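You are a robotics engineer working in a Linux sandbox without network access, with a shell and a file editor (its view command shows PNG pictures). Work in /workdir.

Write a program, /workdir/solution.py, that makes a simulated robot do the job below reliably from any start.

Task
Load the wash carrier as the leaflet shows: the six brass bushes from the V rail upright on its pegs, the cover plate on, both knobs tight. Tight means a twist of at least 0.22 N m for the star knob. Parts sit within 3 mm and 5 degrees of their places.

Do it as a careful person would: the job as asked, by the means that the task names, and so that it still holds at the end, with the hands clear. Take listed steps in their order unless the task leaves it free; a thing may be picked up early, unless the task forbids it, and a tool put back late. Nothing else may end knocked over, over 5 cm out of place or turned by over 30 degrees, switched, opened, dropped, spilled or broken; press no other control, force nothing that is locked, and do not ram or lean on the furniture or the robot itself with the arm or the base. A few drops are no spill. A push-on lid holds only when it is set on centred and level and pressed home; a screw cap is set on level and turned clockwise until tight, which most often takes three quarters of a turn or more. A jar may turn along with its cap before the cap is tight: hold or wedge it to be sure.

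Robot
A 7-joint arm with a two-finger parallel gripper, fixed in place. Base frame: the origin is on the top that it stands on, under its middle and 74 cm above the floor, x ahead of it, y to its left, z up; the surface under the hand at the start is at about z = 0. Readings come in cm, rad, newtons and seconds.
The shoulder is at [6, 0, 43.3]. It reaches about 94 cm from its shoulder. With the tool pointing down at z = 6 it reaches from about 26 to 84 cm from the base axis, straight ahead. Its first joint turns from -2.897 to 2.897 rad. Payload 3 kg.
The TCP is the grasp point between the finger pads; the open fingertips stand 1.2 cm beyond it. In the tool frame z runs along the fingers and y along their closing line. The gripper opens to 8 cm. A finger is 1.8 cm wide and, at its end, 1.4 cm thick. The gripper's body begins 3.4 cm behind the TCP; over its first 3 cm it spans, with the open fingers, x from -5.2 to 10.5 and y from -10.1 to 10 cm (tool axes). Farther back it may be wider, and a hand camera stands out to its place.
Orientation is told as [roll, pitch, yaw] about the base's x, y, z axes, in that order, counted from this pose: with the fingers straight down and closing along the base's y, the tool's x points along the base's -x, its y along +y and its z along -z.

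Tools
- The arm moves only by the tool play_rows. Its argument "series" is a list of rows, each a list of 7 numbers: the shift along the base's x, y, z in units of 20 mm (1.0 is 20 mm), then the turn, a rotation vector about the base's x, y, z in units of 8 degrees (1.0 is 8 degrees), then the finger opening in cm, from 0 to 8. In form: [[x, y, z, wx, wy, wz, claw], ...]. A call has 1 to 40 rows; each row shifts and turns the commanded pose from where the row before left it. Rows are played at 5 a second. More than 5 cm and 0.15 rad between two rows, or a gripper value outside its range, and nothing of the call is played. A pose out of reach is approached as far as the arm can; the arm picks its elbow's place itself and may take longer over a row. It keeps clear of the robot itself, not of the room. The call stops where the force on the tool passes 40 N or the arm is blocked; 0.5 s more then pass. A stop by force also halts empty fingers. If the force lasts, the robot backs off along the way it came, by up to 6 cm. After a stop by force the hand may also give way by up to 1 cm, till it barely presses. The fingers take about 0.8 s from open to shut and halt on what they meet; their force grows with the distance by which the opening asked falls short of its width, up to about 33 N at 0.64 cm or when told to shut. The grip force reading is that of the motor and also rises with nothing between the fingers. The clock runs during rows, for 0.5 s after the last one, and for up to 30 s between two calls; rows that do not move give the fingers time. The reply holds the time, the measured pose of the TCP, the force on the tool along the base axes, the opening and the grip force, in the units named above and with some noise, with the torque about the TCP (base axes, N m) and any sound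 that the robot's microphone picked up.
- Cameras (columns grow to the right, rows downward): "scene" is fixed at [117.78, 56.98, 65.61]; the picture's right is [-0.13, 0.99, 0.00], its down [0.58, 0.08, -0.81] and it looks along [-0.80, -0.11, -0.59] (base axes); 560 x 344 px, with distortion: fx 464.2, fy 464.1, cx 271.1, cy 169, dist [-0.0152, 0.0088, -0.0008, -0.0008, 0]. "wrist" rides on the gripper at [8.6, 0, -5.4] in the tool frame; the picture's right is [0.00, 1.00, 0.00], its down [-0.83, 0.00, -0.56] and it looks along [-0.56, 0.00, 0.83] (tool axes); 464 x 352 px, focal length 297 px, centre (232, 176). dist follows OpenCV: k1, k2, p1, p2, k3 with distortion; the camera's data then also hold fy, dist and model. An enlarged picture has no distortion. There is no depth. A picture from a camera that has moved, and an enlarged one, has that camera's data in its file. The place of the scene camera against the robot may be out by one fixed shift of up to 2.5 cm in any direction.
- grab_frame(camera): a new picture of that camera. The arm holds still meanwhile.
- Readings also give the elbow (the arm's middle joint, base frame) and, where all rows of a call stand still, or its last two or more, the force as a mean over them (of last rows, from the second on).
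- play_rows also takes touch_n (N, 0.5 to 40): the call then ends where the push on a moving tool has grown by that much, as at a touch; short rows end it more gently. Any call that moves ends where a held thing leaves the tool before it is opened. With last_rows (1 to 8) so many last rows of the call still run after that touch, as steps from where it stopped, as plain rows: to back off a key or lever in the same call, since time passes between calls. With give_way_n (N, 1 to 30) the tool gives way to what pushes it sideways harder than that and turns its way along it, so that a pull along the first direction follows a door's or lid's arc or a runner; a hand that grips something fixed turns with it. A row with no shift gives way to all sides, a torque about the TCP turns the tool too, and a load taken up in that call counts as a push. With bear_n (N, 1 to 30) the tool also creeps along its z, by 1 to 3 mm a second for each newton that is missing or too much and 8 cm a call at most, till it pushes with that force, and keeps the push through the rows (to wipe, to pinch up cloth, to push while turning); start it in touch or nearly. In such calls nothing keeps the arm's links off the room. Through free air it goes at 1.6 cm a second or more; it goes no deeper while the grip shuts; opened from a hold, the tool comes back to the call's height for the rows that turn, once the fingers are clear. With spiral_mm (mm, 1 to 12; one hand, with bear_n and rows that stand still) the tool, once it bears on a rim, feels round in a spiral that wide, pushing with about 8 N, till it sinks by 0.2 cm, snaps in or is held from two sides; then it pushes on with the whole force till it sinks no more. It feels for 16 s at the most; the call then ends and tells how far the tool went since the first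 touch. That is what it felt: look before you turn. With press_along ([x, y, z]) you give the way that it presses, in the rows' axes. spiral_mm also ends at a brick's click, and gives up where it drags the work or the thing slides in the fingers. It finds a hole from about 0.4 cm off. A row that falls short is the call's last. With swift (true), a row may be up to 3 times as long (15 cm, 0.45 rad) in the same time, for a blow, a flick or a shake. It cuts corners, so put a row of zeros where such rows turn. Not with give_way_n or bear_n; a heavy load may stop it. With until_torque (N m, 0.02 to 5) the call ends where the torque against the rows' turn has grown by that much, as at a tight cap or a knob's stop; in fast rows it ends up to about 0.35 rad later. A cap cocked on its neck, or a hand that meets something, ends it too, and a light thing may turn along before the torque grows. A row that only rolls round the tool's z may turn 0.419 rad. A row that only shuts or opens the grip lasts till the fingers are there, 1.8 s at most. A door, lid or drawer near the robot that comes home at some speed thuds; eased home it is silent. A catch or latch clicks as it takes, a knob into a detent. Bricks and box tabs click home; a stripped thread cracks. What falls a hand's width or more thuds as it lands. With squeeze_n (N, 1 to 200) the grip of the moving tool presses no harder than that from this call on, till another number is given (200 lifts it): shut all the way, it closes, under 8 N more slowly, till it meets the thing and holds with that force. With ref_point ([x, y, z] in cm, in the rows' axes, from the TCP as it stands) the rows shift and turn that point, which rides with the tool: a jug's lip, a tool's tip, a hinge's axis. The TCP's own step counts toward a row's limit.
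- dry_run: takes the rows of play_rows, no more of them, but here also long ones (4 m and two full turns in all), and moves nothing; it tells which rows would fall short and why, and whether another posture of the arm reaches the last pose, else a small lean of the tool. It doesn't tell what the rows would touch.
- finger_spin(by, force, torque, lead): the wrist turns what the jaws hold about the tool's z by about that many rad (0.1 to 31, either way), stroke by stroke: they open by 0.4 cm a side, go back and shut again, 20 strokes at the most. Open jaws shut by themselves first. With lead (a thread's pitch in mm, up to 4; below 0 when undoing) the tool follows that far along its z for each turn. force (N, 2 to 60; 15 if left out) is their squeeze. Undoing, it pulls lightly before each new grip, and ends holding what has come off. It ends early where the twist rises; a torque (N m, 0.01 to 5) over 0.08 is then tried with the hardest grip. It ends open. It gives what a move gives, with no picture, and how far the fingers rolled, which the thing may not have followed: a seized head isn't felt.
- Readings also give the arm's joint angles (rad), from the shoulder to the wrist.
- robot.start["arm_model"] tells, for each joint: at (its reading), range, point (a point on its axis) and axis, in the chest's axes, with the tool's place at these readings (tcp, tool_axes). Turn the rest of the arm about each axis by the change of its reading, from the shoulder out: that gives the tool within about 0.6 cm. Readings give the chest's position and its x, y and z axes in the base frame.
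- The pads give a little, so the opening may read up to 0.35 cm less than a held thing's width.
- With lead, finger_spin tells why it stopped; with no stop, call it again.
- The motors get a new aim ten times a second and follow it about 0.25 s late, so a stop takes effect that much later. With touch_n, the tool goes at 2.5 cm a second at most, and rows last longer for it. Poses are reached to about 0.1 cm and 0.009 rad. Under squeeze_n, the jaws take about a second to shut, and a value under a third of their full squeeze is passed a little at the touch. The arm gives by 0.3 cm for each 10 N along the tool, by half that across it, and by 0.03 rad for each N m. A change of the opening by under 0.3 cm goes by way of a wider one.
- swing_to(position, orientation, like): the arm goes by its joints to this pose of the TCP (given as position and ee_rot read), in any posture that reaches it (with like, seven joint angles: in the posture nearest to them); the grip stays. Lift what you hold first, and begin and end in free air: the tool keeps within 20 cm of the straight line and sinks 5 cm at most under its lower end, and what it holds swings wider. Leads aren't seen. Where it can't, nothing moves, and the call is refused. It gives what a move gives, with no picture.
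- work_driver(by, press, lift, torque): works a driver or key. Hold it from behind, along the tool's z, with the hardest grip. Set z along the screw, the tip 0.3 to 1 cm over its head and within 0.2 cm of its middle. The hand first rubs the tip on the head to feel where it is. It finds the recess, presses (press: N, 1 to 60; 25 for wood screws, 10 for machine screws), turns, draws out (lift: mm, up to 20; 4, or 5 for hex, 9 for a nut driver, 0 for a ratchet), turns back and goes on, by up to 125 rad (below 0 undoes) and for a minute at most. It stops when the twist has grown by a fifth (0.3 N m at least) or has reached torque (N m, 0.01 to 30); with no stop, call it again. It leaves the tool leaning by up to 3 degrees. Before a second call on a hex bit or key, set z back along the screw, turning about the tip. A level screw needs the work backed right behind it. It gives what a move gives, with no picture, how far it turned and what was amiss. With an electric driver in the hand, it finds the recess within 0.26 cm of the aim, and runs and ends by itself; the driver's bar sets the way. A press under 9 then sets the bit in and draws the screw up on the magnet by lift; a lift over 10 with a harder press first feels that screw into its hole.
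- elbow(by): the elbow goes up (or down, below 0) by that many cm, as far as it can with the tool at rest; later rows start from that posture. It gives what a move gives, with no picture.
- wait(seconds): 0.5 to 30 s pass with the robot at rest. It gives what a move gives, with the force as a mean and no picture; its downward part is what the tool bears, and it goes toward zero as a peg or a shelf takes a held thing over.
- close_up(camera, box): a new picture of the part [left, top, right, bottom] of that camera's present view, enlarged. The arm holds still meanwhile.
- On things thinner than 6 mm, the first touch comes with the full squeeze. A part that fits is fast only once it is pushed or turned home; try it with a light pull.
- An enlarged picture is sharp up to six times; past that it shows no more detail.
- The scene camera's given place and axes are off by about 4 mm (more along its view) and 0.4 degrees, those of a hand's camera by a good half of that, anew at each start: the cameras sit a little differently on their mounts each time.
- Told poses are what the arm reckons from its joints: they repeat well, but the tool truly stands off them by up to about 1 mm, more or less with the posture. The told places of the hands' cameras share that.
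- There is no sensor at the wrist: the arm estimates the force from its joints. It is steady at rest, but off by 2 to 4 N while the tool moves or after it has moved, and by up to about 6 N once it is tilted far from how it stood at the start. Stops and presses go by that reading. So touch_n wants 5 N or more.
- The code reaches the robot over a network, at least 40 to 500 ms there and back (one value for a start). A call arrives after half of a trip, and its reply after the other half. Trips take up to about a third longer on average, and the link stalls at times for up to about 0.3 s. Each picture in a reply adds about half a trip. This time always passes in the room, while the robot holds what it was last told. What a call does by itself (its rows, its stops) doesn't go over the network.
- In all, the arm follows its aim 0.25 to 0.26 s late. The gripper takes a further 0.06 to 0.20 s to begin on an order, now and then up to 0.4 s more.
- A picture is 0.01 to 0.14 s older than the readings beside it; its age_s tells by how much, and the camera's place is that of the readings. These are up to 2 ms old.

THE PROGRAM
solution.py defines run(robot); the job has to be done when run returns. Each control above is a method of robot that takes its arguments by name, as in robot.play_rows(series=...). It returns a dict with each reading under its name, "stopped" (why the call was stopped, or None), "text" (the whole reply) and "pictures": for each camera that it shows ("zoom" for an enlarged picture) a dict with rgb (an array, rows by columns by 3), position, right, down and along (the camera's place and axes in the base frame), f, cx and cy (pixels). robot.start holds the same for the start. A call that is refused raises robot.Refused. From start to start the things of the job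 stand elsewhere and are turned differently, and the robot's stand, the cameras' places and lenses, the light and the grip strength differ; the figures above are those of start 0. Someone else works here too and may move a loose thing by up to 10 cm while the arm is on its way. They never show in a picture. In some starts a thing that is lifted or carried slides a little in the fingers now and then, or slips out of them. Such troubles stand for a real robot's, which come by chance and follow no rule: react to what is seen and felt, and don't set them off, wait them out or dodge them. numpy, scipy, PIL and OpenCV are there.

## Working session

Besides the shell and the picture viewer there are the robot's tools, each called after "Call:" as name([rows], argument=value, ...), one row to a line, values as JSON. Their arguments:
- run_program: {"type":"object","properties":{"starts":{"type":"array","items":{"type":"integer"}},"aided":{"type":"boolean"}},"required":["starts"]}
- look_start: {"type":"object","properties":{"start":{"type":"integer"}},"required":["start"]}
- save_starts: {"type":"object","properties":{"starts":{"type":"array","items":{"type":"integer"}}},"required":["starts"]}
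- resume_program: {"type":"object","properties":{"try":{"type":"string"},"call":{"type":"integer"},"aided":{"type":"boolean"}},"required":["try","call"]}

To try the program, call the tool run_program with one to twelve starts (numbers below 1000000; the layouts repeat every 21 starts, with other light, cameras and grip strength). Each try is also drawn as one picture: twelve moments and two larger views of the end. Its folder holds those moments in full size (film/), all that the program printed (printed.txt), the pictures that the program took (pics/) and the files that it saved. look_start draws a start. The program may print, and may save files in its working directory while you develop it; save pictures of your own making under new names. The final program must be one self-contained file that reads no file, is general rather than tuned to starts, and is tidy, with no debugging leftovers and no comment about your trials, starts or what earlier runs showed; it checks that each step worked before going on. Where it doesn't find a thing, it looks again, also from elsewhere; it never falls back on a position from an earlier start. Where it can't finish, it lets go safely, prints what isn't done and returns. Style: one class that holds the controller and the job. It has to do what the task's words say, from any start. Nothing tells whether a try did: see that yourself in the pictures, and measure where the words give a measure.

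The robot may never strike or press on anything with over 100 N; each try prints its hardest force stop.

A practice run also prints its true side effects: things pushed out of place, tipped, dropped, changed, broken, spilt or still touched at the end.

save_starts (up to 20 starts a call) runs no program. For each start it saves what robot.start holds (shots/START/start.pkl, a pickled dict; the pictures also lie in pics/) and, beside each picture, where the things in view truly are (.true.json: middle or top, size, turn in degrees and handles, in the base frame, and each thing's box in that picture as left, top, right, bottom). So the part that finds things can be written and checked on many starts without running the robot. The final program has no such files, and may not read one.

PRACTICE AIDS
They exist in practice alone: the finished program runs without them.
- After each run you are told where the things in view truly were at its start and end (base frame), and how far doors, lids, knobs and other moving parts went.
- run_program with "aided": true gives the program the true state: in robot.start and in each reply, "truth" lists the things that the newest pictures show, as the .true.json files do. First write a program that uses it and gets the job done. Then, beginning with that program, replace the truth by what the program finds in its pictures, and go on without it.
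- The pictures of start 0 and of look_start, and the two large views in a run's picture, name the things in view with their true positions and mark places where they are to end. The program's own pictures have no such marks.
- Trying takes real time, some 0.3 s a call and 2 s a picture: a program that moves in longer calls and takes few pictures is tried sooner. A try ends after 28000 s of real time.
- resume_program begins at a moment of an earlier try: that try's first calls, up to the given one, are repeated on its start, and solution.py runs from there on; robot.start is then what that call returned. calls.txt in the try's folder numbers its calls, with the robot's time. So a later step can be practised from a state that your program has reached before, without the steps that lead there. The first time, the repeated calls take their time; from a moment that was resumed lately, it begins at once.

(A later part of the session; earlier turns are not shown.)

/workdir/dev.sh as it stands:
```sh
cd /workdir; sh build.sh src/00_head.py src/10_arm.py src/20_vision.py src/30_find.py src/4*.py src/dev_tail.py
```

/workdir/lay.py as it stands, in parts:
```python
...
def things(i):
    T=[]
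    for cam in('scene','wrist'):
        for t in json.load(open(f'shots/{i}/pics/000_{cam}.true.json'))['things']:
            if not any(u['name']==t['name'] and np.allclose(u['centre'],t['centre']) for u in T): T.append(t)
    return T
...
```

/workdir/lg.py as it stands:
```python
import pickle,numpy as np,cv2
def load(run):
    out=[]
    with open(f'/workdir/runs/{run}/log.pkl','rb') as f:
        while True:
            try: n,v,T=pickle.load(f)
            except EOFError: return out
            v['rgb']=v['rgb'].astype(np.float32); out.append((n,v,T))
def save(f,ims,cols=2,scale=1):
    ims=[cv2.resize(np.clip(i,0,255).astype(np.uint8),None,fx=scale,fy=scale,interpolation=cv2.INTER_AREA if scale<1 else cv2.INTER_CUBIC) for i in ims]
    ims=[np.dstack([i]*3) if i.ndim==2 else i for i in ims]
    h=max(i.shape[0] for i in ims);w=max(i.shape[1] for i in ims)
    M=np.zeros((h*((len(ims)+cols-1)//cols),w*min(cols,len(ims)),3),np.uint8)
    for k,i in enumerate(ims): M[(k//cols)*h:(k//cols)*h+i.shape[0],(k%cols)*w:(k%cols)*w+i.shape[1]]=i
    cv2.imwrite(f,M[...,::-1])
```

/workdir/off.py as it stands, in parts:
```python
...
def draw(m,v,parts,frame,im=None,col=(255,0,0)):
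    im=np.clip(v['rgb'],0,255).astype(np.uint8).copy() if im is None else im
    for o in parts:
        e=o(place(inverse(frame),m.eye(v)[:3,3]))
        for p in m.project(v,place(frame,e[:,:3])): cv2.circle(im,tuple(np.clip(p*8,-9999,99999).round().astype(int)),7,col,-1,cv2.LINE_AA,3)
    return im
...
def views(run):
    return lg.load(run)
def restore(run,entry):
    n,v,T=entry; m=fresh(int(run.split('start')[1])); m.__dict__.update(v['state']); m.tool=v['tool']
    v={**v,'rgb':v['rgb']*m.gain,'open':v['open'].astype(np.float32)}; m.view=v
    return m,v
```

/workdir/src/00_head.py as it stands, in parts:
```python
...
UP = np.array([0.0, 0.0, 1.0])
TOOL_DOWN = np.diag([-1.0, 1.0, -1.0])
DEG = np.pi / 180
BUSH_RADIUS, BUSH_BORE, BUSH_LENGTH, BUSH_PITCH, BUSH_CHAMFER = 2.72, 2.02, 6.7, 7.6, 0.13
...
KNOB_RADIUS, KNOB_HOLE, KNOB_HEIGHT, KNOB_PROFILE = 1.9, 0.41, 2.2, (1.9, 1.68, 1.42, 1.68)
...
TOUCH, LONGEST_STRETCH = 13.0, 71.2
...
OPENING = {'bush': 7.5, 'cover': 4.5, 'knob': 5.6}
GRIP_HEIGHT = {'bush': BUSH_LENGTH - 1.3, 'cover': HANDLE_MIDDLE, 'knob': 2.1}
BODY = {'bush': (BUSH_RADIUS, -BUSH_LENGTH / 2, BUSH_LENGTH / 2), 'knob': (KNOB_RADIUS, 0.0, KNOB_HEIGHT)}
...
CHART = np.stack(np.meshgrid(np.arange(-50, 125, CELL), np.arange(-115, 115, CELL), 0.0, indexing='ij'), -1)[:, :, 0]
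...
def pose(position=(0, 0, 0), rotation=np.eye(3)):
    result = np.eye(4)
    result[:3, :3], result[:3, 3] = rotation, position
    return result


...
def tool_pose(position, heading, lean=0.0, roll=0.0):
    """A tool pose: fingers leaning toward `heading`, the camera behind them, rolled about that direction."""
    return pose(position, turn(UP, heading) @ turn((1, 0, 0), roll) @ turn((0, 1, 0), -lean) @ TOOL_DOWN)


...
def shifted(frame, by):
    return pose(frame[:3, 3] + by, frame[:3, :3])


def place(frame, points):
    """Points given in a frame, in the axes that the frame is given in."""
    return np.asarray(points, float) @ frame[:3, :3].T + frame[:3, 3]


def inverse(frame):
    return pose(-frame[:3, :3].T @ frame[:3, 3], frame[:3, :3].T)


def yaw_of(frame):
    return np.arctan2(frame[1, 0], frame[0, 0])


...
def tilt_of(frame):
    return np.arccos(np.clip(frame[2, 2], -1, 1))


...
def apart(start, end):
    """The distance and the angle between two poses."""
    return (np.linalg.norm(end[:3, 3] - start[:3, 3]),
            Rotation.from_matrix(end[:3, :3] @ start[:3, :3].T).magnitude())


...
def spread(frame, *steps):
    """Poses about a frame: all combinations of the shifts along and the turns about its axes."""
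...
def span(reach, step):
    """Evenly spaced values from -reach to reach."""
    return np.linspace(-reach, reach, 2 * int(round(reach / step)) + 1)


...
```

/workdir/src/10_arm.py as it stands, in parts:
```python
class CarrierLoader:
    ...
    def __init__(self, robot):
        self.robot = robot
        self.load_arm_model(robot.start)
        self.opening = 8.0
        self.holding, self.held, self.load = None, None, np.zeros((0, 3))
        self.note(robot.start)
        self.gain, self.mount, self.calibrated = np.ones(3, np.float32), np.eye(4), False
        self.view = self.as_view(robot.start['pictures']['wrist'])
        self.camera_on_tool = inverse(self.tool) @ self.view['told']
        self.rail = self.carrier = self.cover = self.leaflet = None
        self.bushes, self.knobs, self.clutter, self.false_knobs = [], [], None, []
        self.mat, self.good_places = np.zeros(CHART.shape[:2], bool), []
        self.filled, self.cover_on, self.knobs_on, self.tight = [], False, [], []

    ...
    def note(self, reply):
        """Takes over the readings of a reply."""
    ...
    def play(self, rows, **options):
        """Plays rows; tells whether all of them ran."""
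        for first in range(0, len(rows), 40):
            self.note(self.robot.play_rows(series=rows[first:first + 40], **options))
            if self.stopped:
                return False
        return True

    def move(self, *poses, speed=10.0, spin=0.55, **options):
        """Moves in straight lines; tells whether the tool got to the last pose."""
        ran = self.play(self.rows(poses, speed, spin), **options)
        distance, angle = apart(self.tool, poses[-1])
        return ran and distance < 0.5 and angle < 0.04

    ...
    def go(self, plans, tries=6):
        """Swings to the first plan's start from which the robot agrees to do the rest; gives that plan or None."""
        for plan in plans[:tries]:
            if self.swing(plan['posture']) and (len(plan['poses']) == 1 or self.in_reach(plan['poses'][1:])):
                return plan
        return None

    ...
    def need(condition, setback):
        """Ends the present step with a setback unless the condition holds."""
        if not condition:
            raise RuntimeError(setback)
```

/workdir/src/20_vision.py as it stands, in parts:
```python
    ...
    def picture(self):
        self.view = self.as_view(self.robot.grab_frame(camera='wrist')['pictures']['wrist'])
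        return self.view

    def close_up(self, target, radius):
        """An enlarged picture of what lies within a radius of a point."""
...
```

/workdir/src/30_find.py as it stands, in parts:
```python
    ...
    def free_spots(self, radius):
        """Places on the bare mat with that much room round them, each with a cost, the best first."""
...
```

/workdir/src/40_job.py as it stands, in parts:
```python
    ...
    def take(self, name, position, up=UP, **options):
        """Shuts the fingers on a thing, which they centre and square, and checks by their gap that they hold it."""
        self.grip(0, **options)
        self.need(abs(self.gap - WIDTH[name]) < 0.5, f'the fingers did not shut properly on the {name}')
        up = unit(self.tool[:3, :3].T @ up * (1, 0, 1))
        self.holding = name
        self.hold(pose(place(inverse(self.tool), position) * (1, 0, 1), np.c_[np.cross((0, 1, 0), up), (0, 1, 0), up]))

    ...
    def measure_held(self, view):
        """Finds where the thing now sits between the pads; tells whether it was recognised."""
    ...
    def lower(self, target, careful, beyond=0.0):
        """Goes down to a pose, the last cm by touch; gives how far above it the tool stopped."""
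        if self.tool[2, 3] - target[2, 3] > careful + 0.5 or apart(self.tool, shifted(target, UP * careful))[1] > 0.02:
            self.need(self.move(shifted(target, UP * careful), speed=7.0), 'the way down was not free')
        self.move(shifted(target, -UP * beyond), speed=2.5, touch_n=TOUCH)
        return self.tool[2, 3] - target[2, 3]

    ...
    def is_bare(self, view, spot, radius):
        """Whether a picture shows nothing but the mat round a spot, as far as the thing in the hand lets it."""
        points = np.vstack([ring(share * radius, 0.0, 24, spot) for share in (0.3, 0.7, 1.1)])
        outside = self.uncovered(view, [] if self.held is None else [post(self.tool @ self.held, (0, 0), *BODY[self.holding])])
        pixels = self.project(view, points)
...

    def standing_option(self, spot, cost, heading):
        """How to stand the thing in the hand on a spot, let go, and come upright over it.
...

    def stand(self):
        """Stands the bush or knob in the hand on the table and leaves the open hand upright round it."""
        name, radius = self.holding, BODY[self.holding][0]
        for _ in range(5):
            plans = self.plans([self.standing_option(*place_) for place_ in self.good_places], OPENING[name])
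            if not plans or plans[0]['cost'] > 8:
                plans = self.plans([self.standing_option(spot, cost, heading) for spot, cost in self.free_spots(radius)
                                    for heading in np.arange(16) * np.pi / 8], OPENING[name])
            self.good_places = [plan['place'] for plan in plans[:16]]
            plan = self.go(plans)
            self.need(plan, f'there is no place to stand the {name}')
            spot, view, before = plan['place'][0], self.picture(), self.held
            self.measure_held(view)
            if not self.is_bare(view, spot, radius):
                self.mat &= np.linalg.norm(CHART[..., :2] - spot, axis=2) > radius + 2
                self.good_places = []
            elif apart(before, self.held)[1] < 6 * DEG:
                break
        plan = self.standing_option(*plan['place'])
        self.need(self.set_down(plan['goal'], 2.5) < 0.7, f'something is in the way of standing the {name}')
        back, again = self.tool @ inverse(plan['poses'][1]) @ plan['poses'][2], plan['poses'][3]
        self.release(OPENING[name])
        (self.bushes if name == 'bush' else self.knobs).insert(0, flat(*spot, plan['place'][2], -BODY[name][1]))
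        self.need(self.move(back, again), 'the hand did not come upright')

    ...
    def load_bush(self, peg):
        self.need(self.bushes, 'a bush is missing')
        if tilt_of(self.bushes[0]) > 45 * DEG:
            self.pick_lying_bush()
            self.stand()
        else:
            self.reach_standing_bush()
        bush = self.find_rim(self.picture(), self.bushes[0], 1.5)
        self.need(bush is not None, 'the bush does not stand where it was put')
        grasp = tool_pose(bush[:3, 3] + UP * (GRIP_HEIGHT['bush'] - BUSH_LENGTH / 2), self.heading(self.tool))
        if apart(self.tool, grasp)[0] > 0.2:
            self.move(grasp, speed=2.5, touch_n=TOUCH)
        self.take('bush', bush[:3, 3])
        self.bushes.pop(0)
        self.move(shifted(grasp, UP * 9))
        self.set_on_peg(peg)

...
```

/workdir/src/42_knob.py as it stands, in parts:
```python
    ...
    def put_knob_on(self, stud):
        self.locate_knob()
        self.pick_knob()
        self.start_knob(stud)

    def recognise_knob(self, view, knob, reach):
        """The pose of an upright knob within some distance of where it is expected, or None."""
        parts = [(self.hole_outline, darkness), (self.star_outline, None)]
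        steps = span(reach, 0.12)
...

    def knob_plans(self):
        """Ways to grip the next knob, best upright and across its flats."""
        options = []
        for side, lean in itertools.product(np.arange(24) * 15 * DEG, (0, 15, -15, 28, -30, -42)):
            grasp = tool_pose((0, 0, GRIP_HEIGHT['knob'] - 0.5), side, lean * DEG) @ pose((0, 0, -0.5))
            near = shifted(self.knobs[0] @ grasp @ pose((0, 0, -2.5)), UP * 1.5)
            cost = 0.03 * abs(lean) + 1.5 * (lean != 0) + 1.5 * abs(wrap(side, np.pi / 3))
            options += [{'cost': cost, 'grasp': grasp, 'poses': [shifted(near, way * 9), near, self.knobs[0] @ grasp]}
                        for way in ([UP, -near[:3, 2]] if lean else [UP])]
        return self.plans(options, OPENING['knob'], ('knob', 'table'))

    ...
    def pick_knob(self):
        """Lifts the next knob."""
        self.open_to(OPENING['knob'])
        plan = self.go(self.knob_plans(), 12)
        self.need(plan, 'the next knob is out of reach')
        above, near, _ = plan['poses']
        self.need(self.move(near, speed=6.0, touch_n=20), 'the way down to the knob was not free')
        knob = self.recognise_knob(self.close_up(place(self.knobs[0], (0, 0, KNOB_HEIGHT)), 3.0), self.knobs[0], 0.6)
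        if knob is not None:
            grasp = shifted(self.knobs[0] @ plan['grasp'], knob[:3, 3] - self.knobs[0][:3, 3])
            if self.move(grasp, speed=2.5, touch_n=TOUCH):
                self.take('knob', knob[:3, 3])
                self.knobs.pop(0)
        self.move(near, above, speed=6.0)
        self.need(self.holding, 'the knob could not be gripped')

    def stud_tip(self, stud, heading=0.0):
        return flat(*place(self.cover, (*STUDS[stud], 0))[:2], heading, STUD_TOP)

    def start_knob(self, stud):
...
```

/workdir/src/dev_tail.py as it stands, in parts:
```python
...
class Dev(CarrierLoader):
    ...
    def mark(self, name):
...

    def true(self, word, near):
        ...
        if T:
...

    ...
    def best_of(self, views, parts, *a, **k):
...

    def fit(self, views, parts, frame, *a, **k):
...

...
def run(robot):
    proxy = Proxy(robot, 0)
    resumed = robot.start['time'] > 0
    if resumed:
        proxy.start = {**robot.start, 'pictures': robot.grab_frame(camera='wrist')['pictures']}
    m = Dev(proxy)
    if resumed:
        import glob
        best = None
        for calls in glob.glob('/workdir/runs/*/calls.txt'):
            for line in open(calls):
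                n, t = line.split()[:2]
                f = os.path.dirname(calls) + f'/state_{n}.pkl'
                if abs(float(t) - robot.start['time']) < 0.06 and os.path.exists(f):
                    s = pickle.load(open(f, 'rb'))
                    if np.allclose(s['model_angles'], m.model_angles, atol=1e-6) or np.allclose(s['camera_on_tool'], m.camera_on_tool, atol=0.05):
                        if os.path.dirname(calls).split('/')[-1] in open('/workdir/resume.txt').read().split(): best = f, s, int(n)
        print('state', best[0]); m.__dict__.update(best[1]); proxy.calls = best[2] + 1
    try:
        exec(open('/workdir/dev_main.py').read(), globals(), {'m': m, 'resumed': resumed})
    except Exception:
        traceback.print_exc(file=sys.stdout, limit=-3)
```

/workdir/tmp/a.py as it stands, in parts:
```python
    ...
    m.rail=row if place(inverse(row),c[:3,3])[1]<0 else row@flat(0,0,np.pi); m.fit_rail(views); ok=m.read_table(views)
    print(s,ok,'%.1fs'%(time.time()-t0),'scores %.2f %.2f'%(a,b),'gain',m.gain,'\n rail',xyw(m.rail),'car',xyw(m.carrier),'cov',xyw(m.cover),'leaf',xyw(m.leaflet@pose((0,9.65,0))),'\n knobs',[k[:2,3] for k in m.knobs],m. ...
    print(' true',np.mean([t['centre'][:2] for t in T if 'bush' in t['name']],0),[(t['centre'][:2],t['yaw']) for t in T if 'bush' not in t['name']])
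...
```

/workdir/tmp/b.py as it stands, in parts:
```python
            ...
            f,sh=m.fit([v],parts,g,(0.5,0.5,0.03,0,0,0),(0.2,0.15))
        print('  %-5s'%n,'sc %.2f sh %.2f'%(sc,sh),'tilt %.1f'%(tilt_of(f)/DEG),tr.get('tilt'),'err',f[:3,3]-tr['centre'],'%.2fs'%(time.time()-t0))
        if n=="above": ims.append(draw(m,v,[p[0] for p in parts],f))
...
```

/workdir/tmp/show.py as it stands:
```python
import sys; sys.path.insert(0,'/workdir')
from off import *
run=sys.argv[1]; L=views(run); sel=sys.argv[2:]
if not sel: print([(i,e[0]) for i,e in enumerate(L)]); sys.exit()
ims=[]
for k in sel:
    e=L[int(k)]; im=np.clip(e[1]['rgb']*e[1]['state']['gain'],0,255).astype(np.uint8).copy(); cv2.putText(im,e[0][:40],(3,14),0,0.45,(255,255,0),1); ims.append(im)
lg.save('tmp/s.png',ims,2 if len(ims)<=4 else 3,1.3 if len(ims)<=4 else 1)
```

Call:
resume_program(try="015_start1", call=212, aided=true)

```text
start 1: the program ran to its end; ended at 497 s after 27 calls; force stops 0; side effects: wc knob1 is still touched; picture: runs/017_start1/film.png
truly, at the start (base frame, cm): wash carrier middle [23.4, -43.7, 5.2], turned -48.0 degrees; brass bush middle [24.0, -17.0, 5.9], turned 45.0 degrees; brass bush middle [29.4, -22.3, 5.9], turned 45.0 degrees; brass bush middle [34.8, -27.7, 5.9], turned 45.0 degrees; brass bush middle [40.2, -33.1, 5.9], turned 45.0 degrees; brass bush middle [45.5, -38.5, 5.9], turned 45.0 degrees; brass bush middle [50.9, -43.8, 5.9], turned 45.0 degrees; blue cover plate middle [49.0, -66.7, 2.2], turned -53.0 degrees; star knob middle [27.2, -11.6, 1.1], turned 55.0 degrees; star knob middle [9.6, -21.7, 1.1], turned -121.0 degrees
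truly, at the end (base frame, cm): wash carrier middle [23.3, -43.7, 5.2], turned -48.0 degrees; brass bush middle [26.0, -53.0, 4.8], turned -3.0 degrees; brass bush middle [20.2, -46.5, 4.8], turned -2.0 degrees; brass bush middle [14.5, -40.2, 4.8], turned 43.0 degrees; brass bush middle [32.3, -47.3, 4.8], turned 87.0 degrees; brass bush middle [26.5, -40.9, 4.8], turned -3.0 degrees; brass bush middle [20.9, -34.5, 4.8], turned -3.0 degrees; blue cover plate middle [23.4, -43.9, 10.3], turned -48.0 degrees; star knob middle [27.2, -11.6, 1.1], turned 55.0 degrees; star knob middle [14.1, -33.5, 10.3], turned -92.0 degrees; leaflet middle [53.0, -15.6, 13.3], turned -39.0 degrees
     [  0. ,   1. ,   0. , -21.5],
       [  0. ,   0. ,   1. ,   0. ],
       [  0. ,   0. ,   0. ,   1. ]]), array([[  1. ,   0. ,   0. ,  27. ],
       [  0. ,   1. ,   0. , -11.5],
       [  0. ,   0. ,   1. ,   0. ],
       [  0. ,   0. ,   0. ,   1. ]])] [[  0.67   0.74   0.    23.46]
 [ -0.74   0.67  -0.   -43.82]
 [ -0.    -0.     1.     8.1 ]
 [  0.     0.     0.     1.  ]]
stopped above [ 14.11 -33.52   9.64] [ 0.2 -0.8  1.4]
time: 433.3
position: [14.21, -33.64, 11.56]
ee_rot: [-0.007, 0.257, -0.799]
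wrist_force: [0.1, -1.5, 0.5]
mean force: [-0.88, -0.4, 7.74]
moment: [0.42, -0.04, 0.12]
finger_gap: 3.35
grip_force: 23.1
joint angles: [-1.37, 0.319, 0.028, 2.686, -0.401, 0.382, -0.154]
elbow: [9.73, -17.4, 70.7]
joints allow a turn about the tool's z of: [3.316, -4.014]
the tool went since the first touch: [0.0, 0.0, 0.0]
chest position: [0.0, -0.01, 43.3]
chest axes: [[1.0, -0.0001, 0.0], [0.0001, 1.0, 0.0], [0.0, 0.0, 1.0]]
stopped in row 2: it sank and bears again, or is held from two sides; the commanded pose is now the measured one
now [ 14.1  -33.53   9.64] [ 0.1 -1.5  0.5]
time: 491.7
position: [14.66, -34.13, 12.9]
ee_rot: [-0.241, -0.091, -2.73]
wrist_force: [1.2, -0.8, 0.2]
mean force: [1.62, -0.45, 0.5]
moment: [0.35, 0.34, 0.22]
finger_gap: 0.0
grip_force: 18.0
joint angles: [-0.398, 0.41, -0.738, 2.672, 0.454, 0.45, 1.173]
elbow: [20.61, -12.19, 69.81]
chest position: [0.0, -0.01, 43.3]
chest axes: [[1.0, 0.0, 0.0], [0.0, 1.0, 0.0], [0.0, 0.0, 1.0]]
fingers rolled: 11.554
strokes: 5
stopped: the grip shut on nothing
time: 494.3
position: [14.67, -34.13, 12.9]
ee_rot: [-0.241, -0.089, -2.73]
wrist_force: [1.3, -0.5, 0.5]
mean force: [1.32, -0.54, 0.31]
moment: [0.3, 0.26, 0.29]
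finger_gap: 0.0
grip_force: 18.3
joint angles: [-0.398, 0.41, -0.738, 2.672, 0.454, 0.45, 1.173]
elbow: [20.61, -12.19, 69.81]
chest position: [0.0, -0.01, 43.3]
chest axes: [[1.0, 0.0, 0.0], [0.0, 1.0, 0.0], [0.0, 0.0, 1.0]]
fingers rolled: 0.0
strokes: 0
stopped: the jaws are shut, and hold nothing
time: 496.8
position: [14.67, -34.13, 12.9]
ee_rot: [-0.241, -0.089, -2.73]
wrist_force: [1.6, -0.8, 0.1]
mean force: [1.66, -0.64, 0.22]
moment: [0.36, 0.33, 0.23]
finger_gap: 0.0
grip_force: 18.2
joint angles: [-0.398, 0.41, -0.738, 2.672, 0.454, 0.45, 1.173]
elbow: [20.61, -12.19, 69.81]
chest position: [0.0, -0.01, 43.3]
chest axes: [[1.0, 0.0, 0.0], [0.0, 1.0, 0.0], [0.0, 0.0, 1.0]]
fingers rolled: 0.0
strokes: 0
stopped: the jaws are shut, and hold nothing
```

```bash
cd /workdir; cat runs/017_start1/log.txt | cut -c1-360; python tmp/show.py 017_start1
```

```text
== 213 put_knob_on (0,)
    plans look_from 32 16 0.1s cost 0.5 room 8.0 [-1.42  0.05 -0.04  2.81  0.08  0.76  0.04]
214 405s swing look_from<locate_knob  p [9.48, -26.55, 17.38] r [  0.11  27.5  -90.13] f [0.3, -2.2, 0.6] gap 4.49 0.1 
    best recognise_knob 0.81
    fit recognise_knob 1.00 [  9.58 -21.65   0.  ] -0.60 by [0.08 0.09 0.  ]
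217 407s play_ grip<open_to  p [9.49, -26.55, 17.38] r [  0.11  27.39 -89.9 ] f [0.7, -2.0, 1.0] gap 5.59 0.0 
    plans knob_plans 264 16 1.1s cost 4.5 room 1.3 [-1.76  0.05  0.38  3.   -0.49  0.35 -0.1 ]
218 410s swing pick_knob<put_knob_on  p [11.74, -23.83, 14.66] r [  0.06  15.18 -45.38] f [1.0, -0.6, -1.1] gap 5.59 0.1 
220 414s play_ pick_knob<put_knob_on {'touch_n': 20} p [10.18, -22.23, 6.03] r [ -0.11  14.73 -45.49] f [0.6, -1.7, 0.6] gap 5.59 0.0 
    best recognise_knob 0.96
    fit recognise_knob 0.93 [  9.66 -21.69   0.  ] -0.69 by [-0.03  0.08  0.  ]
222 417s play_ pick_knob<put_knob_on {'touch_n': 13.0} p [9.72, -21.79, 2.09] r [ -0.11  14.78 -46.12] f [-1.1, -0.1, 0.0] gap 5.59 0.0 
223 419s play_ grip<take  p [9.72, -21.78, 2.08] r [  0.    15.3  -46.12] f [0.2, -0.8, 0.1] gap 3.35 23.0 
224 422s play_ pick_knob<put_knob_on  p [11.71, -23.91, 14.75] r [ -0.11  14.78 -45.61] f [1.4, -0.9, -2.1] gap 3.35 23.1 
== 224 start_knob (0,)
    plans start_knob 16 16 0.1s cost 0.1 room 1.8 [-1.47  0.15  0.15  2.72 -0.32  0.53 -0.24]
225 424s swing start_knob<method  p [14.13, -33.59, 16.36] r [  0.    15.18 -45.21] f [0.7, -0.1, -0.6] gap 3.35 23.1 
    fit measure_held 0.96 [ 14.01 -33.46  14.44] -59.44 by [-0.11  0.13  0.18]
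    held knob True moved [ 0.11  0.01 -0.13] 0.6 at [ 14.01 -33.46  14.44] -45.2 tilt 0.5 true [14.0, -33.5, 15.4] -120.0 0
== 228 hover
229 426s play_ lower<<module>  p [14.23, -33.72, 13.19] r [  0.    15.13 -45.15] f [0.7, -0.7, -1.1] gap 3.35 22.8 
230 428s play_ lower<<module> {'touch_n': 13.0} p [14.22, -33.64, 11.56] r [ -0.29  14.78 -45.21] f [0.2, -0.8, 1.4] gap 3.35 23.4 stopped in row 5: the force on the tool changed by as much as was asked; the commanded pose now lies on the row's line, as far along as the tool got
232 433s play_ <module><<module> {'bear_n': 8, 'spiral_mm': 3, 'press_along': [0, 0, -1]} p [14.21, -33.64, 11.56] r [ -0.4   14.73 -45.78] f [0.1, -1.5, 0.5] gap 3.35 23.1 stopped in row 2: it sank and bears again, or is held from two sides; the commanded pose is now the measured one
== 233 on stud
234 492s finge <module><<module> {'by': 20, 'force': 15, 'torque': 0.3, 'lead': 1.25} p [14.66, -34.13, 12.9] r [ -13.81   -5.21 -156.42] f [1.2, -0.8, 0.2] gap 0.0 18.0 the grip shut on nothing
236 494s finge <module><<module> {'by': 20, 'force': 15, 'torque': 0.3, 'lead': 1.25} p [14.67, -34.13, 12.9] r [ -13.81   -5.1  -156.42] f [1.3, -0.5, 0.5] gap 0.0 18.3 the jaws are shut, and hold nothing
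238 497s finge <module><<module> {'by': 20, 'force': 15, 'torque': 0.3, 'lead': 1.25} p [14.67, -34.13, 12.9] r [ -13.81   -5.1  -156.42] f [1.6, -0.8, 0.1] gap 0.0 18.2 the jaws are shut, and hold nothing
[(0, '0 '), (1, '215 look_from<locate_knob'), (2, '216 close_up<locate_knob'), (3, '221 close_up<pick_knob'), (4, '227 close_up<start_knob'), (5, '228 close_up<<module>'), (6, '231 close_up<<module>'), (7, '233 close_up<<module>'), (8, '235 close_up<<module>'), (9, '237 close_up<<module>'), (10, '239 close_up<<module>')]
```

```bash
cd /workdir && python - <<'E'
p='src/42_knob.py'; s=open(p).read()
s=s.replace('''        self.pick_knob()
        self.start_knob(stud)''','''        self.pick_knob()
        if tilt_of(self.tool @ pose(rotation=TOOL_DOWN)) > 5 * DEG:
            self.stand(self.free_spots(KNOB_RADIUS))
            self.close_on_knob(tool_pose((0, 0, GRIP_HEIGHT['knob']), self.heading(self.tool)),
                               shifted(self.tool, UP * 9))
        self.start_knob(stud)''')
a=s.index("        above, near, _ = plan['poses']"); b=s.index("    def stud_tip")
s=s[:a]+'''        above, near, grasp = plan['poses']
        self.need(self.move(near, speed=6.0, touch_n=20), 'the way down to the knob was not free')
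        self.close_on_knob(shifted(grasp, -self.knobs[0][:3, 3]), near, above)

    def close_on_knob(self, grasp, *way_out):
        """Grips the knob below the hand, with the grasp given from its foot, and leaves by some poses."""
        knob = self.recognise_knob(self.close_up(place(self.knobs[0], (0, 0, KNOB_HEIGHT)), 3.0), self.knobs[0], 0.6)
        if knob is not None and self.move(shifted(grasp, knob[:3, 3]), speed=2.5, touch_n=TOUCH):
            self.take('knob', knob[:3, 3])
            self.knobs.pop(0)
        self.move(*way_out, speed=6.0)
        self.need(self.holding, 'the knob could not be gripped')

'''+s[b:]
s=s.replace("'grasp': grasp, 'poses': [shifted(near, way * 9)","'poses': [shifted(near, way * 9)")
open(p,'w').write(s)
p='src/40_job.py'; s=open(p).read()
a=s.index("    def stand(self)"); b=s.index("        plan = self.standing_option(*plan['place'])")
s=s[:a]+'''    def stand(self, spots):
        """Stands the bush or knob in the hand on one of the spots and leaves the open hand upright round it."""
        name, radius = self.holding, BODY[self.holding][0]
        for _ in range(5):
            plans = self.plans([self.standing_option(*known) for known in self.good_places[name]], OPENING[name])
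            if not plans or plans[0]['cost'] > 8:
                plans = self.plans([self.standing_option(spot, cost, heading) for spot, cost in spots
                                    for heading in np.arange(16) * np.pi / 8], OPENING[name])
            self.good_places[name] = [plan['place'] for plan in plans[:16] if name == 'bush']
            plan = self.go(plans)
            self.need(plan, f'there is no place to stand the {name}')
            spot, view, before = plan['place'][0], self.picture(), self.held
            self.measure_held(view)
            if not self.is_bare(view, spot, radius):
                spots = [(other, cost) for other, cost in spots if np.linalg.norm(other - spot) > 2 * radius + 2]
                self.good_places[name] = []
            elif apart(before, self.held)[1] < 6 * DEG:
                break
'''+s[b:]
s=s.replace("            self.stand()\n","            self.stand(self.free_spots(BUSH_RADIUS))\n")
open(p,'w').write(s)
p='src/10_arm.py'; s=open(p).read()
s=s.replace("np.zeros(CHART.shape[:2], bool), []","np.zeros(CHART.shape[:2], bool), {'bush': [], 'knob': []}")
open(p,'w').write(s)
p='src/dev_tail.py'; s=open(p).read()
s=s.replace("m.__dict__.update(best[1]);","m.__dict__.update({k: v for k, v in best[1].items() if k not in m.__dict__ or type(v) == type(m.__dict__[k]) or m.__dict__[k] is None or v is None});")
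open(p,'w').write(s)
E
cat > dev_main.py <<'E'
m.put_knob_on(0)
tip = m.stud_tip(0, yaw_of(m.tool @ m.held))
m.close_up(tip[:3,3], 2.5)
m.mark('hover')
h = m.lower(shifted(tip, -UP*1.0) @ inverse(m.held), 2.0)
print('stopped above', (m.tool@m.held)[:3,3], m.force)
m.close_up(tip[:3,3], 3.5)
m.play([[0]*6+[0]]*2, bear_n=8, spiral_mm=3, press_along=[0,0,-1])
print('now', (m.tool@m.held)[:3,3], m.force)
m.close_up(tip[:3,3], 3.5)
m.mark('on stud')
m.holding=None
for k in range(4):
    m.note(m.robot.finger_spin(by=7, force=15, torque=0.3, lead=1.25))
    print([l for l in m.reply['text'].split('\n') if l.split(':')[0] not in ('joint angles','elbow','chest position','chest axes','mean force','wrist_force')])
    m.close_up(tip[:3,3], 3.5)
    print(m.true('knob',tip[:3,3]))
E
sh dev.sh
```

```text
(no output)
```

Call:
resume_program(try="015_start1", call=212, aided=true)

```text
start 1: the program ran to its end; ended at 442 s after 22 calls; force stops 0; side effects: none; picture: runs/018_start1/film.png
truly, at the start (base frame, cm): wash carrier middle [23.4, -43.7, 5.2], turned -48.0 degrees; brass bush middle [24.0, -17.0, 5.9], turned 45.0 degrees; brass bush middle [29.4, -22.3, 5.9], turned 45.0 degrees; brass bush middle [34.8, -27.7, 5.9], turned 45.0 degrees; brass bush middle [40.2, -33.1, 5.9], turned 45.0 degrees; brass bush middle [45.5, -38.5, 5.9], turned 45.0 degrees; brass bush middle [50.9, -43.8, 5.9], turned 45.0 degrees; blue cover plate middle [49.0, -66.7, 2.2], turned -53.0 degrees; star knob middle [27.2, -11.6, 1.1], turned 55.0 degrees; star knob middle [9.6, -21.7, 1.1], turned -121.0 degrees
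truly, at the end (base frame, cm): wash carrier middle [23.4, -43.7, 5.2], turned -48.0 degrees; brass bush middle [26.0, -53.0, 4.8], turned -3.0 degrees; brass bush middle [20.2, -46.5, 4.8], turned -2.0 degrees; brass bush middle [14.5, -40.2, 4.8], turned 43.0 degrees; brass bush middle [32.3, -47.3, 4.8], turned 87.0 degrees; brass bush middle [26.5, -40.9, 4.8], turned -3.0 degrees; brass bush middle [20.9, -34.5, 4.8], turned -3.0 degrees; blue cover plate middle [23.4, -43.8, 10.3], turned -48.0 degrees; star knob middle [27.2, -11.6, 1.1], turned 55.0 degrees; star knob middle [1.8, -29.0, 1.1], turned -143.0 degrees
state /workdir/runs/015_start1/state_212.pkl
Traceback (most recent call last):
  File "solution.py", line 1496, in close_on_knob
    self.need(self.holding, 'the knob could not be gripped')
    ~~~~~~~~~^^^^^^^^^^^^^^^^^^^^^^^^^^^^^^^^^^^^^^^^^^^^^^^
  File "solution.py", line 1589, in need
    CarrierLoader.need(condition, setback)
    ~~~~~~~~~~~~~~~~~~^^^^^^^^^^^^^^^^^^^^
  File "solution.py", line 602, in need
    raise RuntimeError(setback)
RuntimeError: the knob could not be gripped
```

```bash
cd /workdir; sed -n '/^224/,$p' runs/018_start1/log.txt | cut -c1-300; python tmp/show.py 018_start1
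```

```text
224 422s play_ close_on_knob<pick_knob  p [11.77, -23.82, 14.74] r [ -0.34  15.07 -45.78] f [1.3, -0.9, -2.0] gap 3.35 23.1 
    plans stand 0 0 0.0s
    plans stand 384 43 5.7s cost 4.0 room 0.6 [-2.11  0.3   0.28  2.81 -0.77  0.35  0.11]
225 429s swing stand<put_knob_on  p [1.52, -28.69, 10.94] r [ -0.11  14.78 -67.61] f [1.2, -0.9, -1.3] gap 3.35 22.9 
    fit measure_held 0.92 [  1.23 -27.92   9.64] -82.43 by [ 0.14 -0.27 -0.26]
    held knob True moved [ 0.81  0.03 -0.52] 4.2 at [  1.23 -27.92   9.64] -67.6 tilt 4.1 true [1.4, -28.4, 10.1] -143.0 0
228 433s play_ lower<set_down  p [1.73, -29.13, 3.95] r [  0.8   10.89 -67.44] f [1.8, -0.4, 0.8] gap 3.35 23.3 
229 435s play_ lower<set_down {'touch_n': 13.0} p [1.82, -29.21, 2.06] r [  0.4   10.89 -67.49] f [0.1, -1.0, 0.8] gap 3.35 23.1 stopped in row 6: the force on the tool changed by as much as was asked; the commanded pose now lies on the row's line, as far along as the tool got
    fit measure_held 0.98 [  1.86 -29.1    0.17] -82.33 by [-0.11  0.37  0.2 ]
    held knob True moved [-0.74  0.05  0.4 ] 3.4 at [  1.86 -29.1    0.17] -67.5 tilt 3.1 true [1.7, -29.0, 1.1] -143.0 3
231 437s play_ grip<release  p [1.83, -29.21, 2.06] r [  0.4   10.83 -67.49] f [0.5, -1.6, 0.4] gap 5.54 0.1 
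232 438s play_ stand<put_knob_on  p [1.45, -28.44, 2.11] r [  0.11  -0.23 -67.32] f [1.9, 0.4, -1.1] gap 5.54 0.0 
    best recognise_knob 0.43
234 442s play_ close_on_knob<put_knob_on  p [1.43, -28.49, 11.03] r [  0.11  -0.23 -67.32] f [0.6, -0.7, -0.1] gap 5.54 0.1 
    SETBACK the knob could not be gripped
[(0, '0 '), (1, '215 look_from<locate_knob'), (2, '216 close_up<locate_knob'), (3, '221 close_up<close_on_knob'), (4, '227 stand<put_knob_on'), (5, '230 set_down<stand'), (6, '233 close_up<close_on_knob')]
```

```bash
cd /workdir && python tmp/show.py 018_start1 3 4 5 6; cp tmp/s.png tmp/s1.png; python tmp/show.py 017_start1 4 5 6 8
```

```text
(no output)
```

View /workdir/tmp/s1.png

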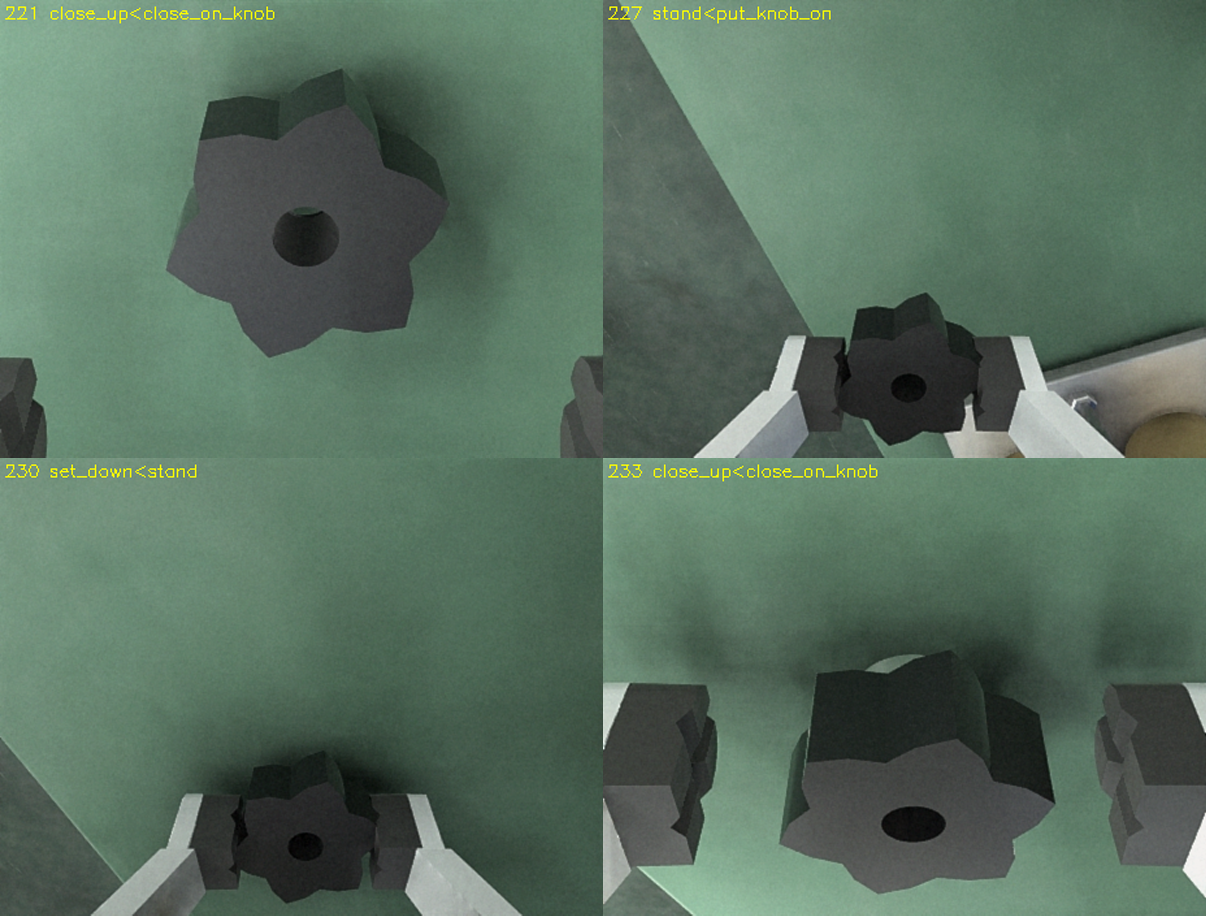

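View /workdir/tmp/s.png

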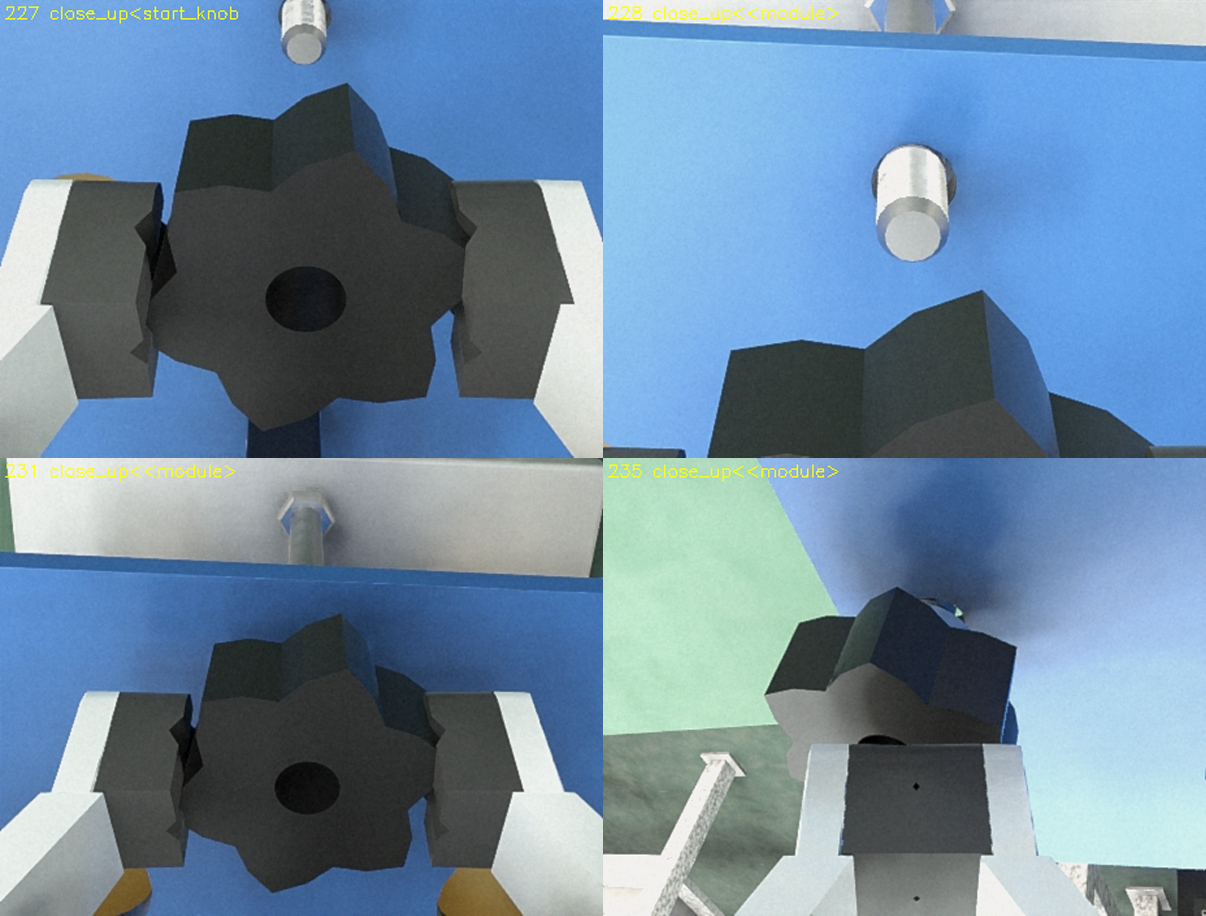

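```bash
cd /workdir && cat > tmp/k.py <<'E'
import sys; sys.path.insert(0,'.')
from off import *
ims=[]
for run,k in (('017_start1',4),('017_start1',6),('018_start1',4),('018_start1',5)):
    L=views(run); m,v=restore(run,L[k]); T=L[k][2]
    held=restore('017_start1',views('017_start1')[4])[0].held
    parts=[(m.hole_outline, darkness), (m.star_outline, None)]
    g,sc=m.best_of([v],parts,spread(m.tool@held,span(0.2,0.1),[0],span(0.2,0.1),[0],[0],np.arange(-6,6)*5*DEG),0.12,20.0)
    for doubt in ((0.3, 0.03, 0.2, 0.01, 0.05, 0.2),(0.3, 0.1, 0.3, 0.02, 0.1, 0.2),(0.3,0.1,0.03,0.01,0.02,0.2)):
        f,sh=m.fit([v],parts,g,doubt,(0.15,0.1,0.05))
        print(run,k,'%.2f %.2f'%(sc,sh),(inverse(m.tool)@f)[:3,3]-held[:3,3],'tilt %.1f'%(tilt_of(f)/DEG),f[:3,3],[t['centre'] for t in T if 'knob' in t['name'] and np.linalg.norm(t['centre']-f[:3,3])<3])
    ims.append(draw(m,v,[p[0] for p in parts],f))
# size check on the table
for run,k in (('018_start1',2),('018_start1',3),('018_start1',6)):
    L=views(run); m,v=restore(run,L[k]); T=L[k][2]
    f=m.recognise_knob(v,m.knobs[0],1.5); parts=[(m.hole_outline, darkness), (m.star_outline, None)]
    g,sh=m.fit([v],parts,f,(1,1,1,0,0,0.2),(0.15,0.1,0.05))
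    print(f[:3,3],g[:3,3],sh,[t['centre'] for t in T if 'knob' in t['name']]); ims.append(draw(m,v,[p[0] for p in parts],f))
lg.save('tmp/s.png',ims,3,1)
E
python tmp/k.py
```

```text
017_start1 4 0.99 0.98 [ 0.2   0.01 -0.17] tilt 1.0 [ 13.96 -33.4   14.5 ] [[14.0, -33.5, 15.4]]
017_start1 4 0.99 0.98 [ 0.26  0.01 -0.2 ] tilt 1.4 [ 13.93 -33.37  14.54] [[14.0, -33.5, 15.4]]
017_start1 4 0.99 0.96 [ 0.05 -0.   -0.1 ] tilt 0.0 [ 14.04 -33.5   14.39] [[14.0, -33.5, 15.4]]
017_start1 6 0.98 0.94 [ 0.05  0.02 -0.11] tilt 0.1 [ 14.15 -33.56   9.6 ] [[14.1, -33.5, 10.6]]
017_start1 6 0.98 0.98 [ 0.15  0.03 -0.16] tilt 0.8 [ 14.1  -33.49   9.67] [[14.1, -33.5, 10.6]]
017_start1 6 0.98 0.96 [ 0.03  0.02 -0.11] tilt 0.1 [ 14.16 -33.57   9.59] [[14.1, -33.5, 10.6]]
018_start1 4 0.97 0.94 [ 0.37  0.06 -0.3 ] tilt 0.9 [  1.43 -28.33   9.25] [[1.4, -28.4, 10.1]]
018_start1 4 0.97 0.96 [ 0.48  0.06 -0.35] tilt 1.6 [  1.39 -28.24   9.32] [[1.4, -28.4, 10.1]]
018_start1 4 0.97 0.96 [ 0.14  0.04 -0.19] tilt 0.8 [  1.49 -28.52   9.08] [[1.4, -28.4, 10.1]]
018_start1 5 0.99 0.98 [ 0.3   0.07 -0.22] tilt 2.3 [  1.82 -28.99   0.25] [[1.7, -29.0, 1.1]]
018_start1 5 0.99 0.98 [ 0.31  0.07 -0.22] tilt 2.3 [  1.82 -28.99   0.25] [[1.7, -29.0, 1.1]]
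018_start1 5 0.99 1.00 [ 0.06  0.05 -0.1 ] tilt 3.9 [  1.89 -29.2    0.09] [[1.7, -29.0, 1.1]]
[  9.58 -21.66   0.  ] [  9.58 -21.66   0.03] 1.0 [[27.2, -11.6, 1.1], [9.6, -21.7, 1.1]]
[  9.66 -21.69   0.  ] [  9.62 -21.64   0.11] 0.9583333333333334 [[27.2, -11.6, 1.1], [9.6, -21.7, 1.1]]
[  1.94 -29.29   0.  ] [  1.82 -29.06   0.16] 0.9861111111111112 [[27.2, -11.6, 1.1], [1.8, -29.0, 1.1]]
```

View /workdir/tmp/s.png

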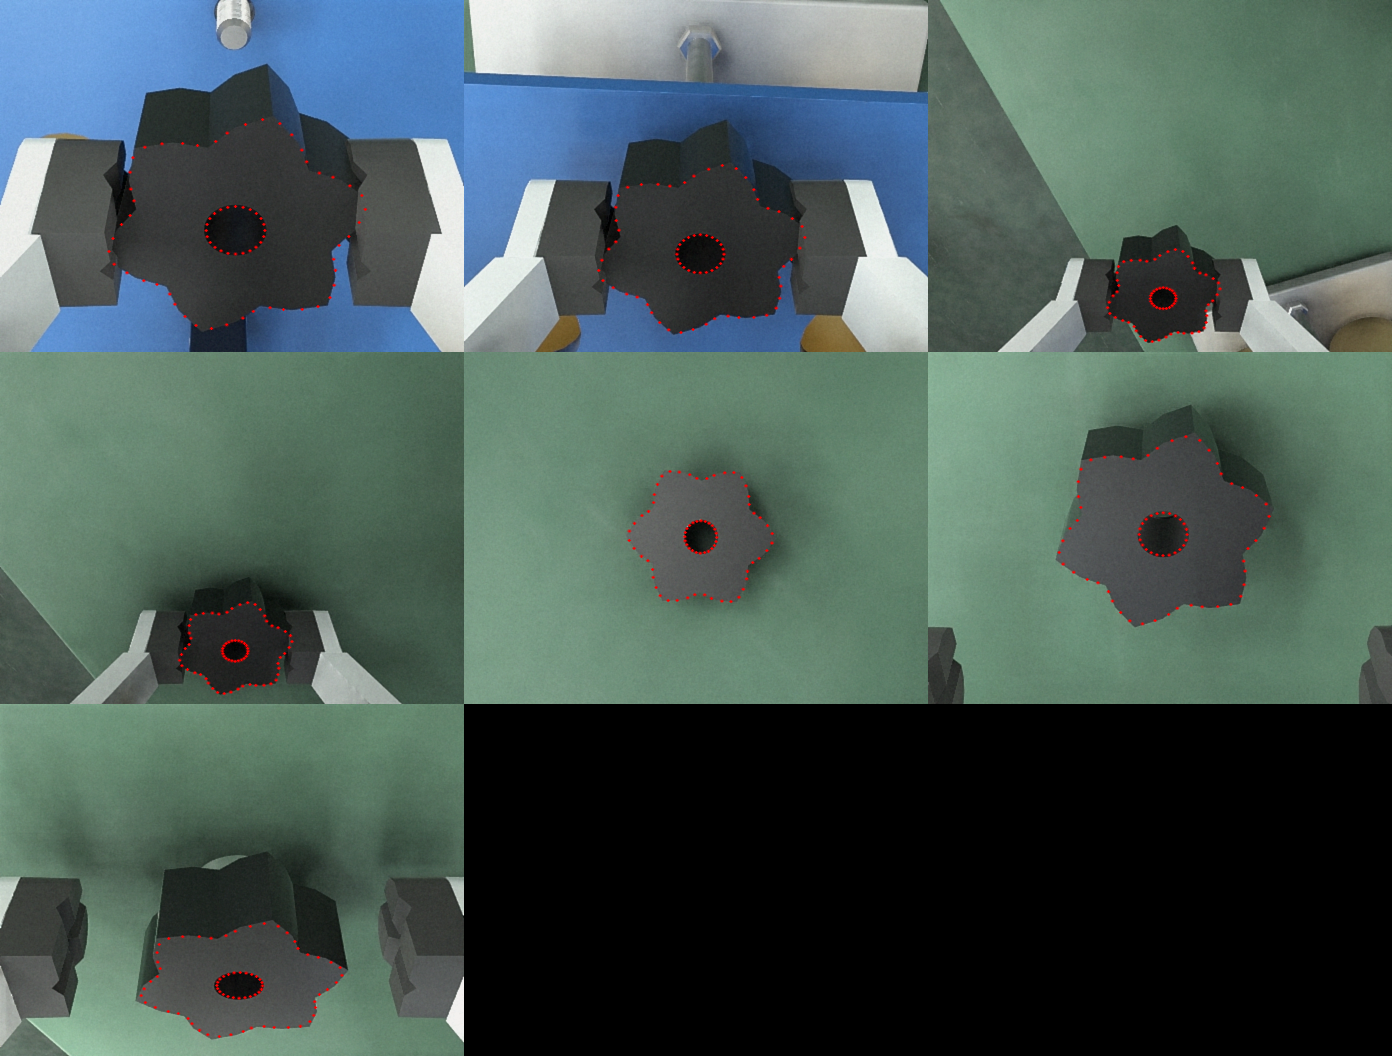

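```bash
cd /workdir && python - <<'E'
import lay
for i in (0,1,5):
    for t in lay.things(i):
        if t['name'] in('star knob','wash carrier','blue cover plate'): print({k:v for k,v in t.items() if k!='box'})
import lg
for run,k in(('017_start1',-1),('018_start1',-1),('018_start1',-2)):
    print([t for t in lg.load(run)[k][2] if 'knob' in t['name']])
E
```

```text
{'name': 'wash carrier', 'centre': [42.3, 37.1, 5.2], 'size': [31.0, 16.0, 10.3], 'yaw': 31.0, 'tilt': 0, 'foot_top_z': [0.0, 10.3]}
{'name': 'blue cover plate', 'centre': [55.2, 67.1, 2.2], 'size': [31.0, 14.6, 4.4], 'yaw': 129.0, 'tilt': 0, 'foot_top_z': [0.0, 4.4]}
{'name': 'star knob', 'centre': [27.8, 18.0, 1.1], 'size': [3.5, 3.5, 2.2], 'yaw': 103.0, 'tilt': 0, 'foot_top_z': [0.0, 2.2]}
{'name': 'star knob', 'centre': [21.0, 23.1, 1.1], 'size': [3.5, 3.5, 2.2], 'yaw': 85.0, 'tilt': 0, 'foot_top_z': [0.0, 2.2]}
{'name': 'wash carrier', 'centre': [23.4, -43.7, 5.2], 'size': [31.0, 16.0, 10.3], 'yaw': -48.0, 'tilt': 0, 'foot_top_z': [0.0, 10.3]}
{'name': 'blue cover plate', 'centre': [49.0, -66.7, 2.2], 'size': [31.0, 14.6, 4.4], 'yaw': -53.0, 'tilt': 0, 'foot_top_z': [0.0, 4.4]}
{'name': 'star knob', 'centre': [27.2, -11.6, 1.1], 'size': [3.5, 3.5, 2.2], 'yaw': 55.0, 'tilt': 0, 'foot_top_z': [0.0, 2.2]}
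{'name': 'star knob', 'centre': [9.6, -21.7, 1.1], 'size': [3.5, 3.5, 2.2], 'yaw': -121.0, 'tilt': 0, 'foot_top_z': [0.0, 2.2]}
{'name': 'wash carrier', 'centre': [33.9, -39.7, 5.2], 'size': [31.0, 16.0, 10.3], 'yaw': 136.0, 'tilt': 0, 'foot_top_z': [0.0, 10.3]}
{'name': 'blue cover plate', 'centre': [59.6, -63.7, 2.2], 'size': [31.0, 14.6, 4.4], 'yaw': 123.0, 'tilt': 0, 'foot_top_z': [0.0, 4.4]}
{'name': 'star knob', 'centre': [24.6, -2.1, 1.1], 'size': [3.5, 3.5, 2.2], 'yaw': 13.0, 'tilt': 0, 'foot_top_z': [0.0, 2.2]}
{'name': 'star knob', 'centre': [15.4, -16.5, 1.1], 'size': [3.5, 3.5, 2.2], 'yaw': 79.0, 'tilt': 0, 'foot_top_z': [0.0, 2.2]}
[{'name': 'star knob', 'centre': [27.2, -11.6, 1.1], 'size': [3.5, 3.5, 2.2], 'yaw': 55.0, 'tilt': 0, 'foot_top_z': [0.0, 2.2]}, {'name': 'star knob', 'centre': [14.1, -33.5, 10.3], 'size': [3.5, 3.5, 2.2], 'yaw': -92.0, 'tilt': 0, 'foot_top_z': [9.2, 11.4]}]
[{'name': 'star knob', 'centre': [27.2, -11.6, 1.1], 'size': [3.5, 3.5, 2.2], 'yaw': 55.0, 'tilt': 0, 'foot_top_z': [0.0, 2.2]}, {'name': 'star knob', 'centre': [1.8, -29.0, 1.1], 'size': [3.5, 3.5, 2.2], 'yaw': -143.0, 'tilt': 0, 'foot_top_z': [0.0, 2.2]}]
[{'name': 'star knob', 'centre': [27.2, -11.6, 1.1], 'size': [3.5, 3.5, 2.2], 'yaw': 55.0, 'tilt': 0, 'foot_top_z': [0.0, 2.2]}, {'name': 'star knob', 'centre': [1.7, -29.0, 1.1], 'size': [3.5, 3.5, 2.2], 'yaw': -143.0, 'tilt': 3, 'foot_top_z': [-0.1, 2.4]}]
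```

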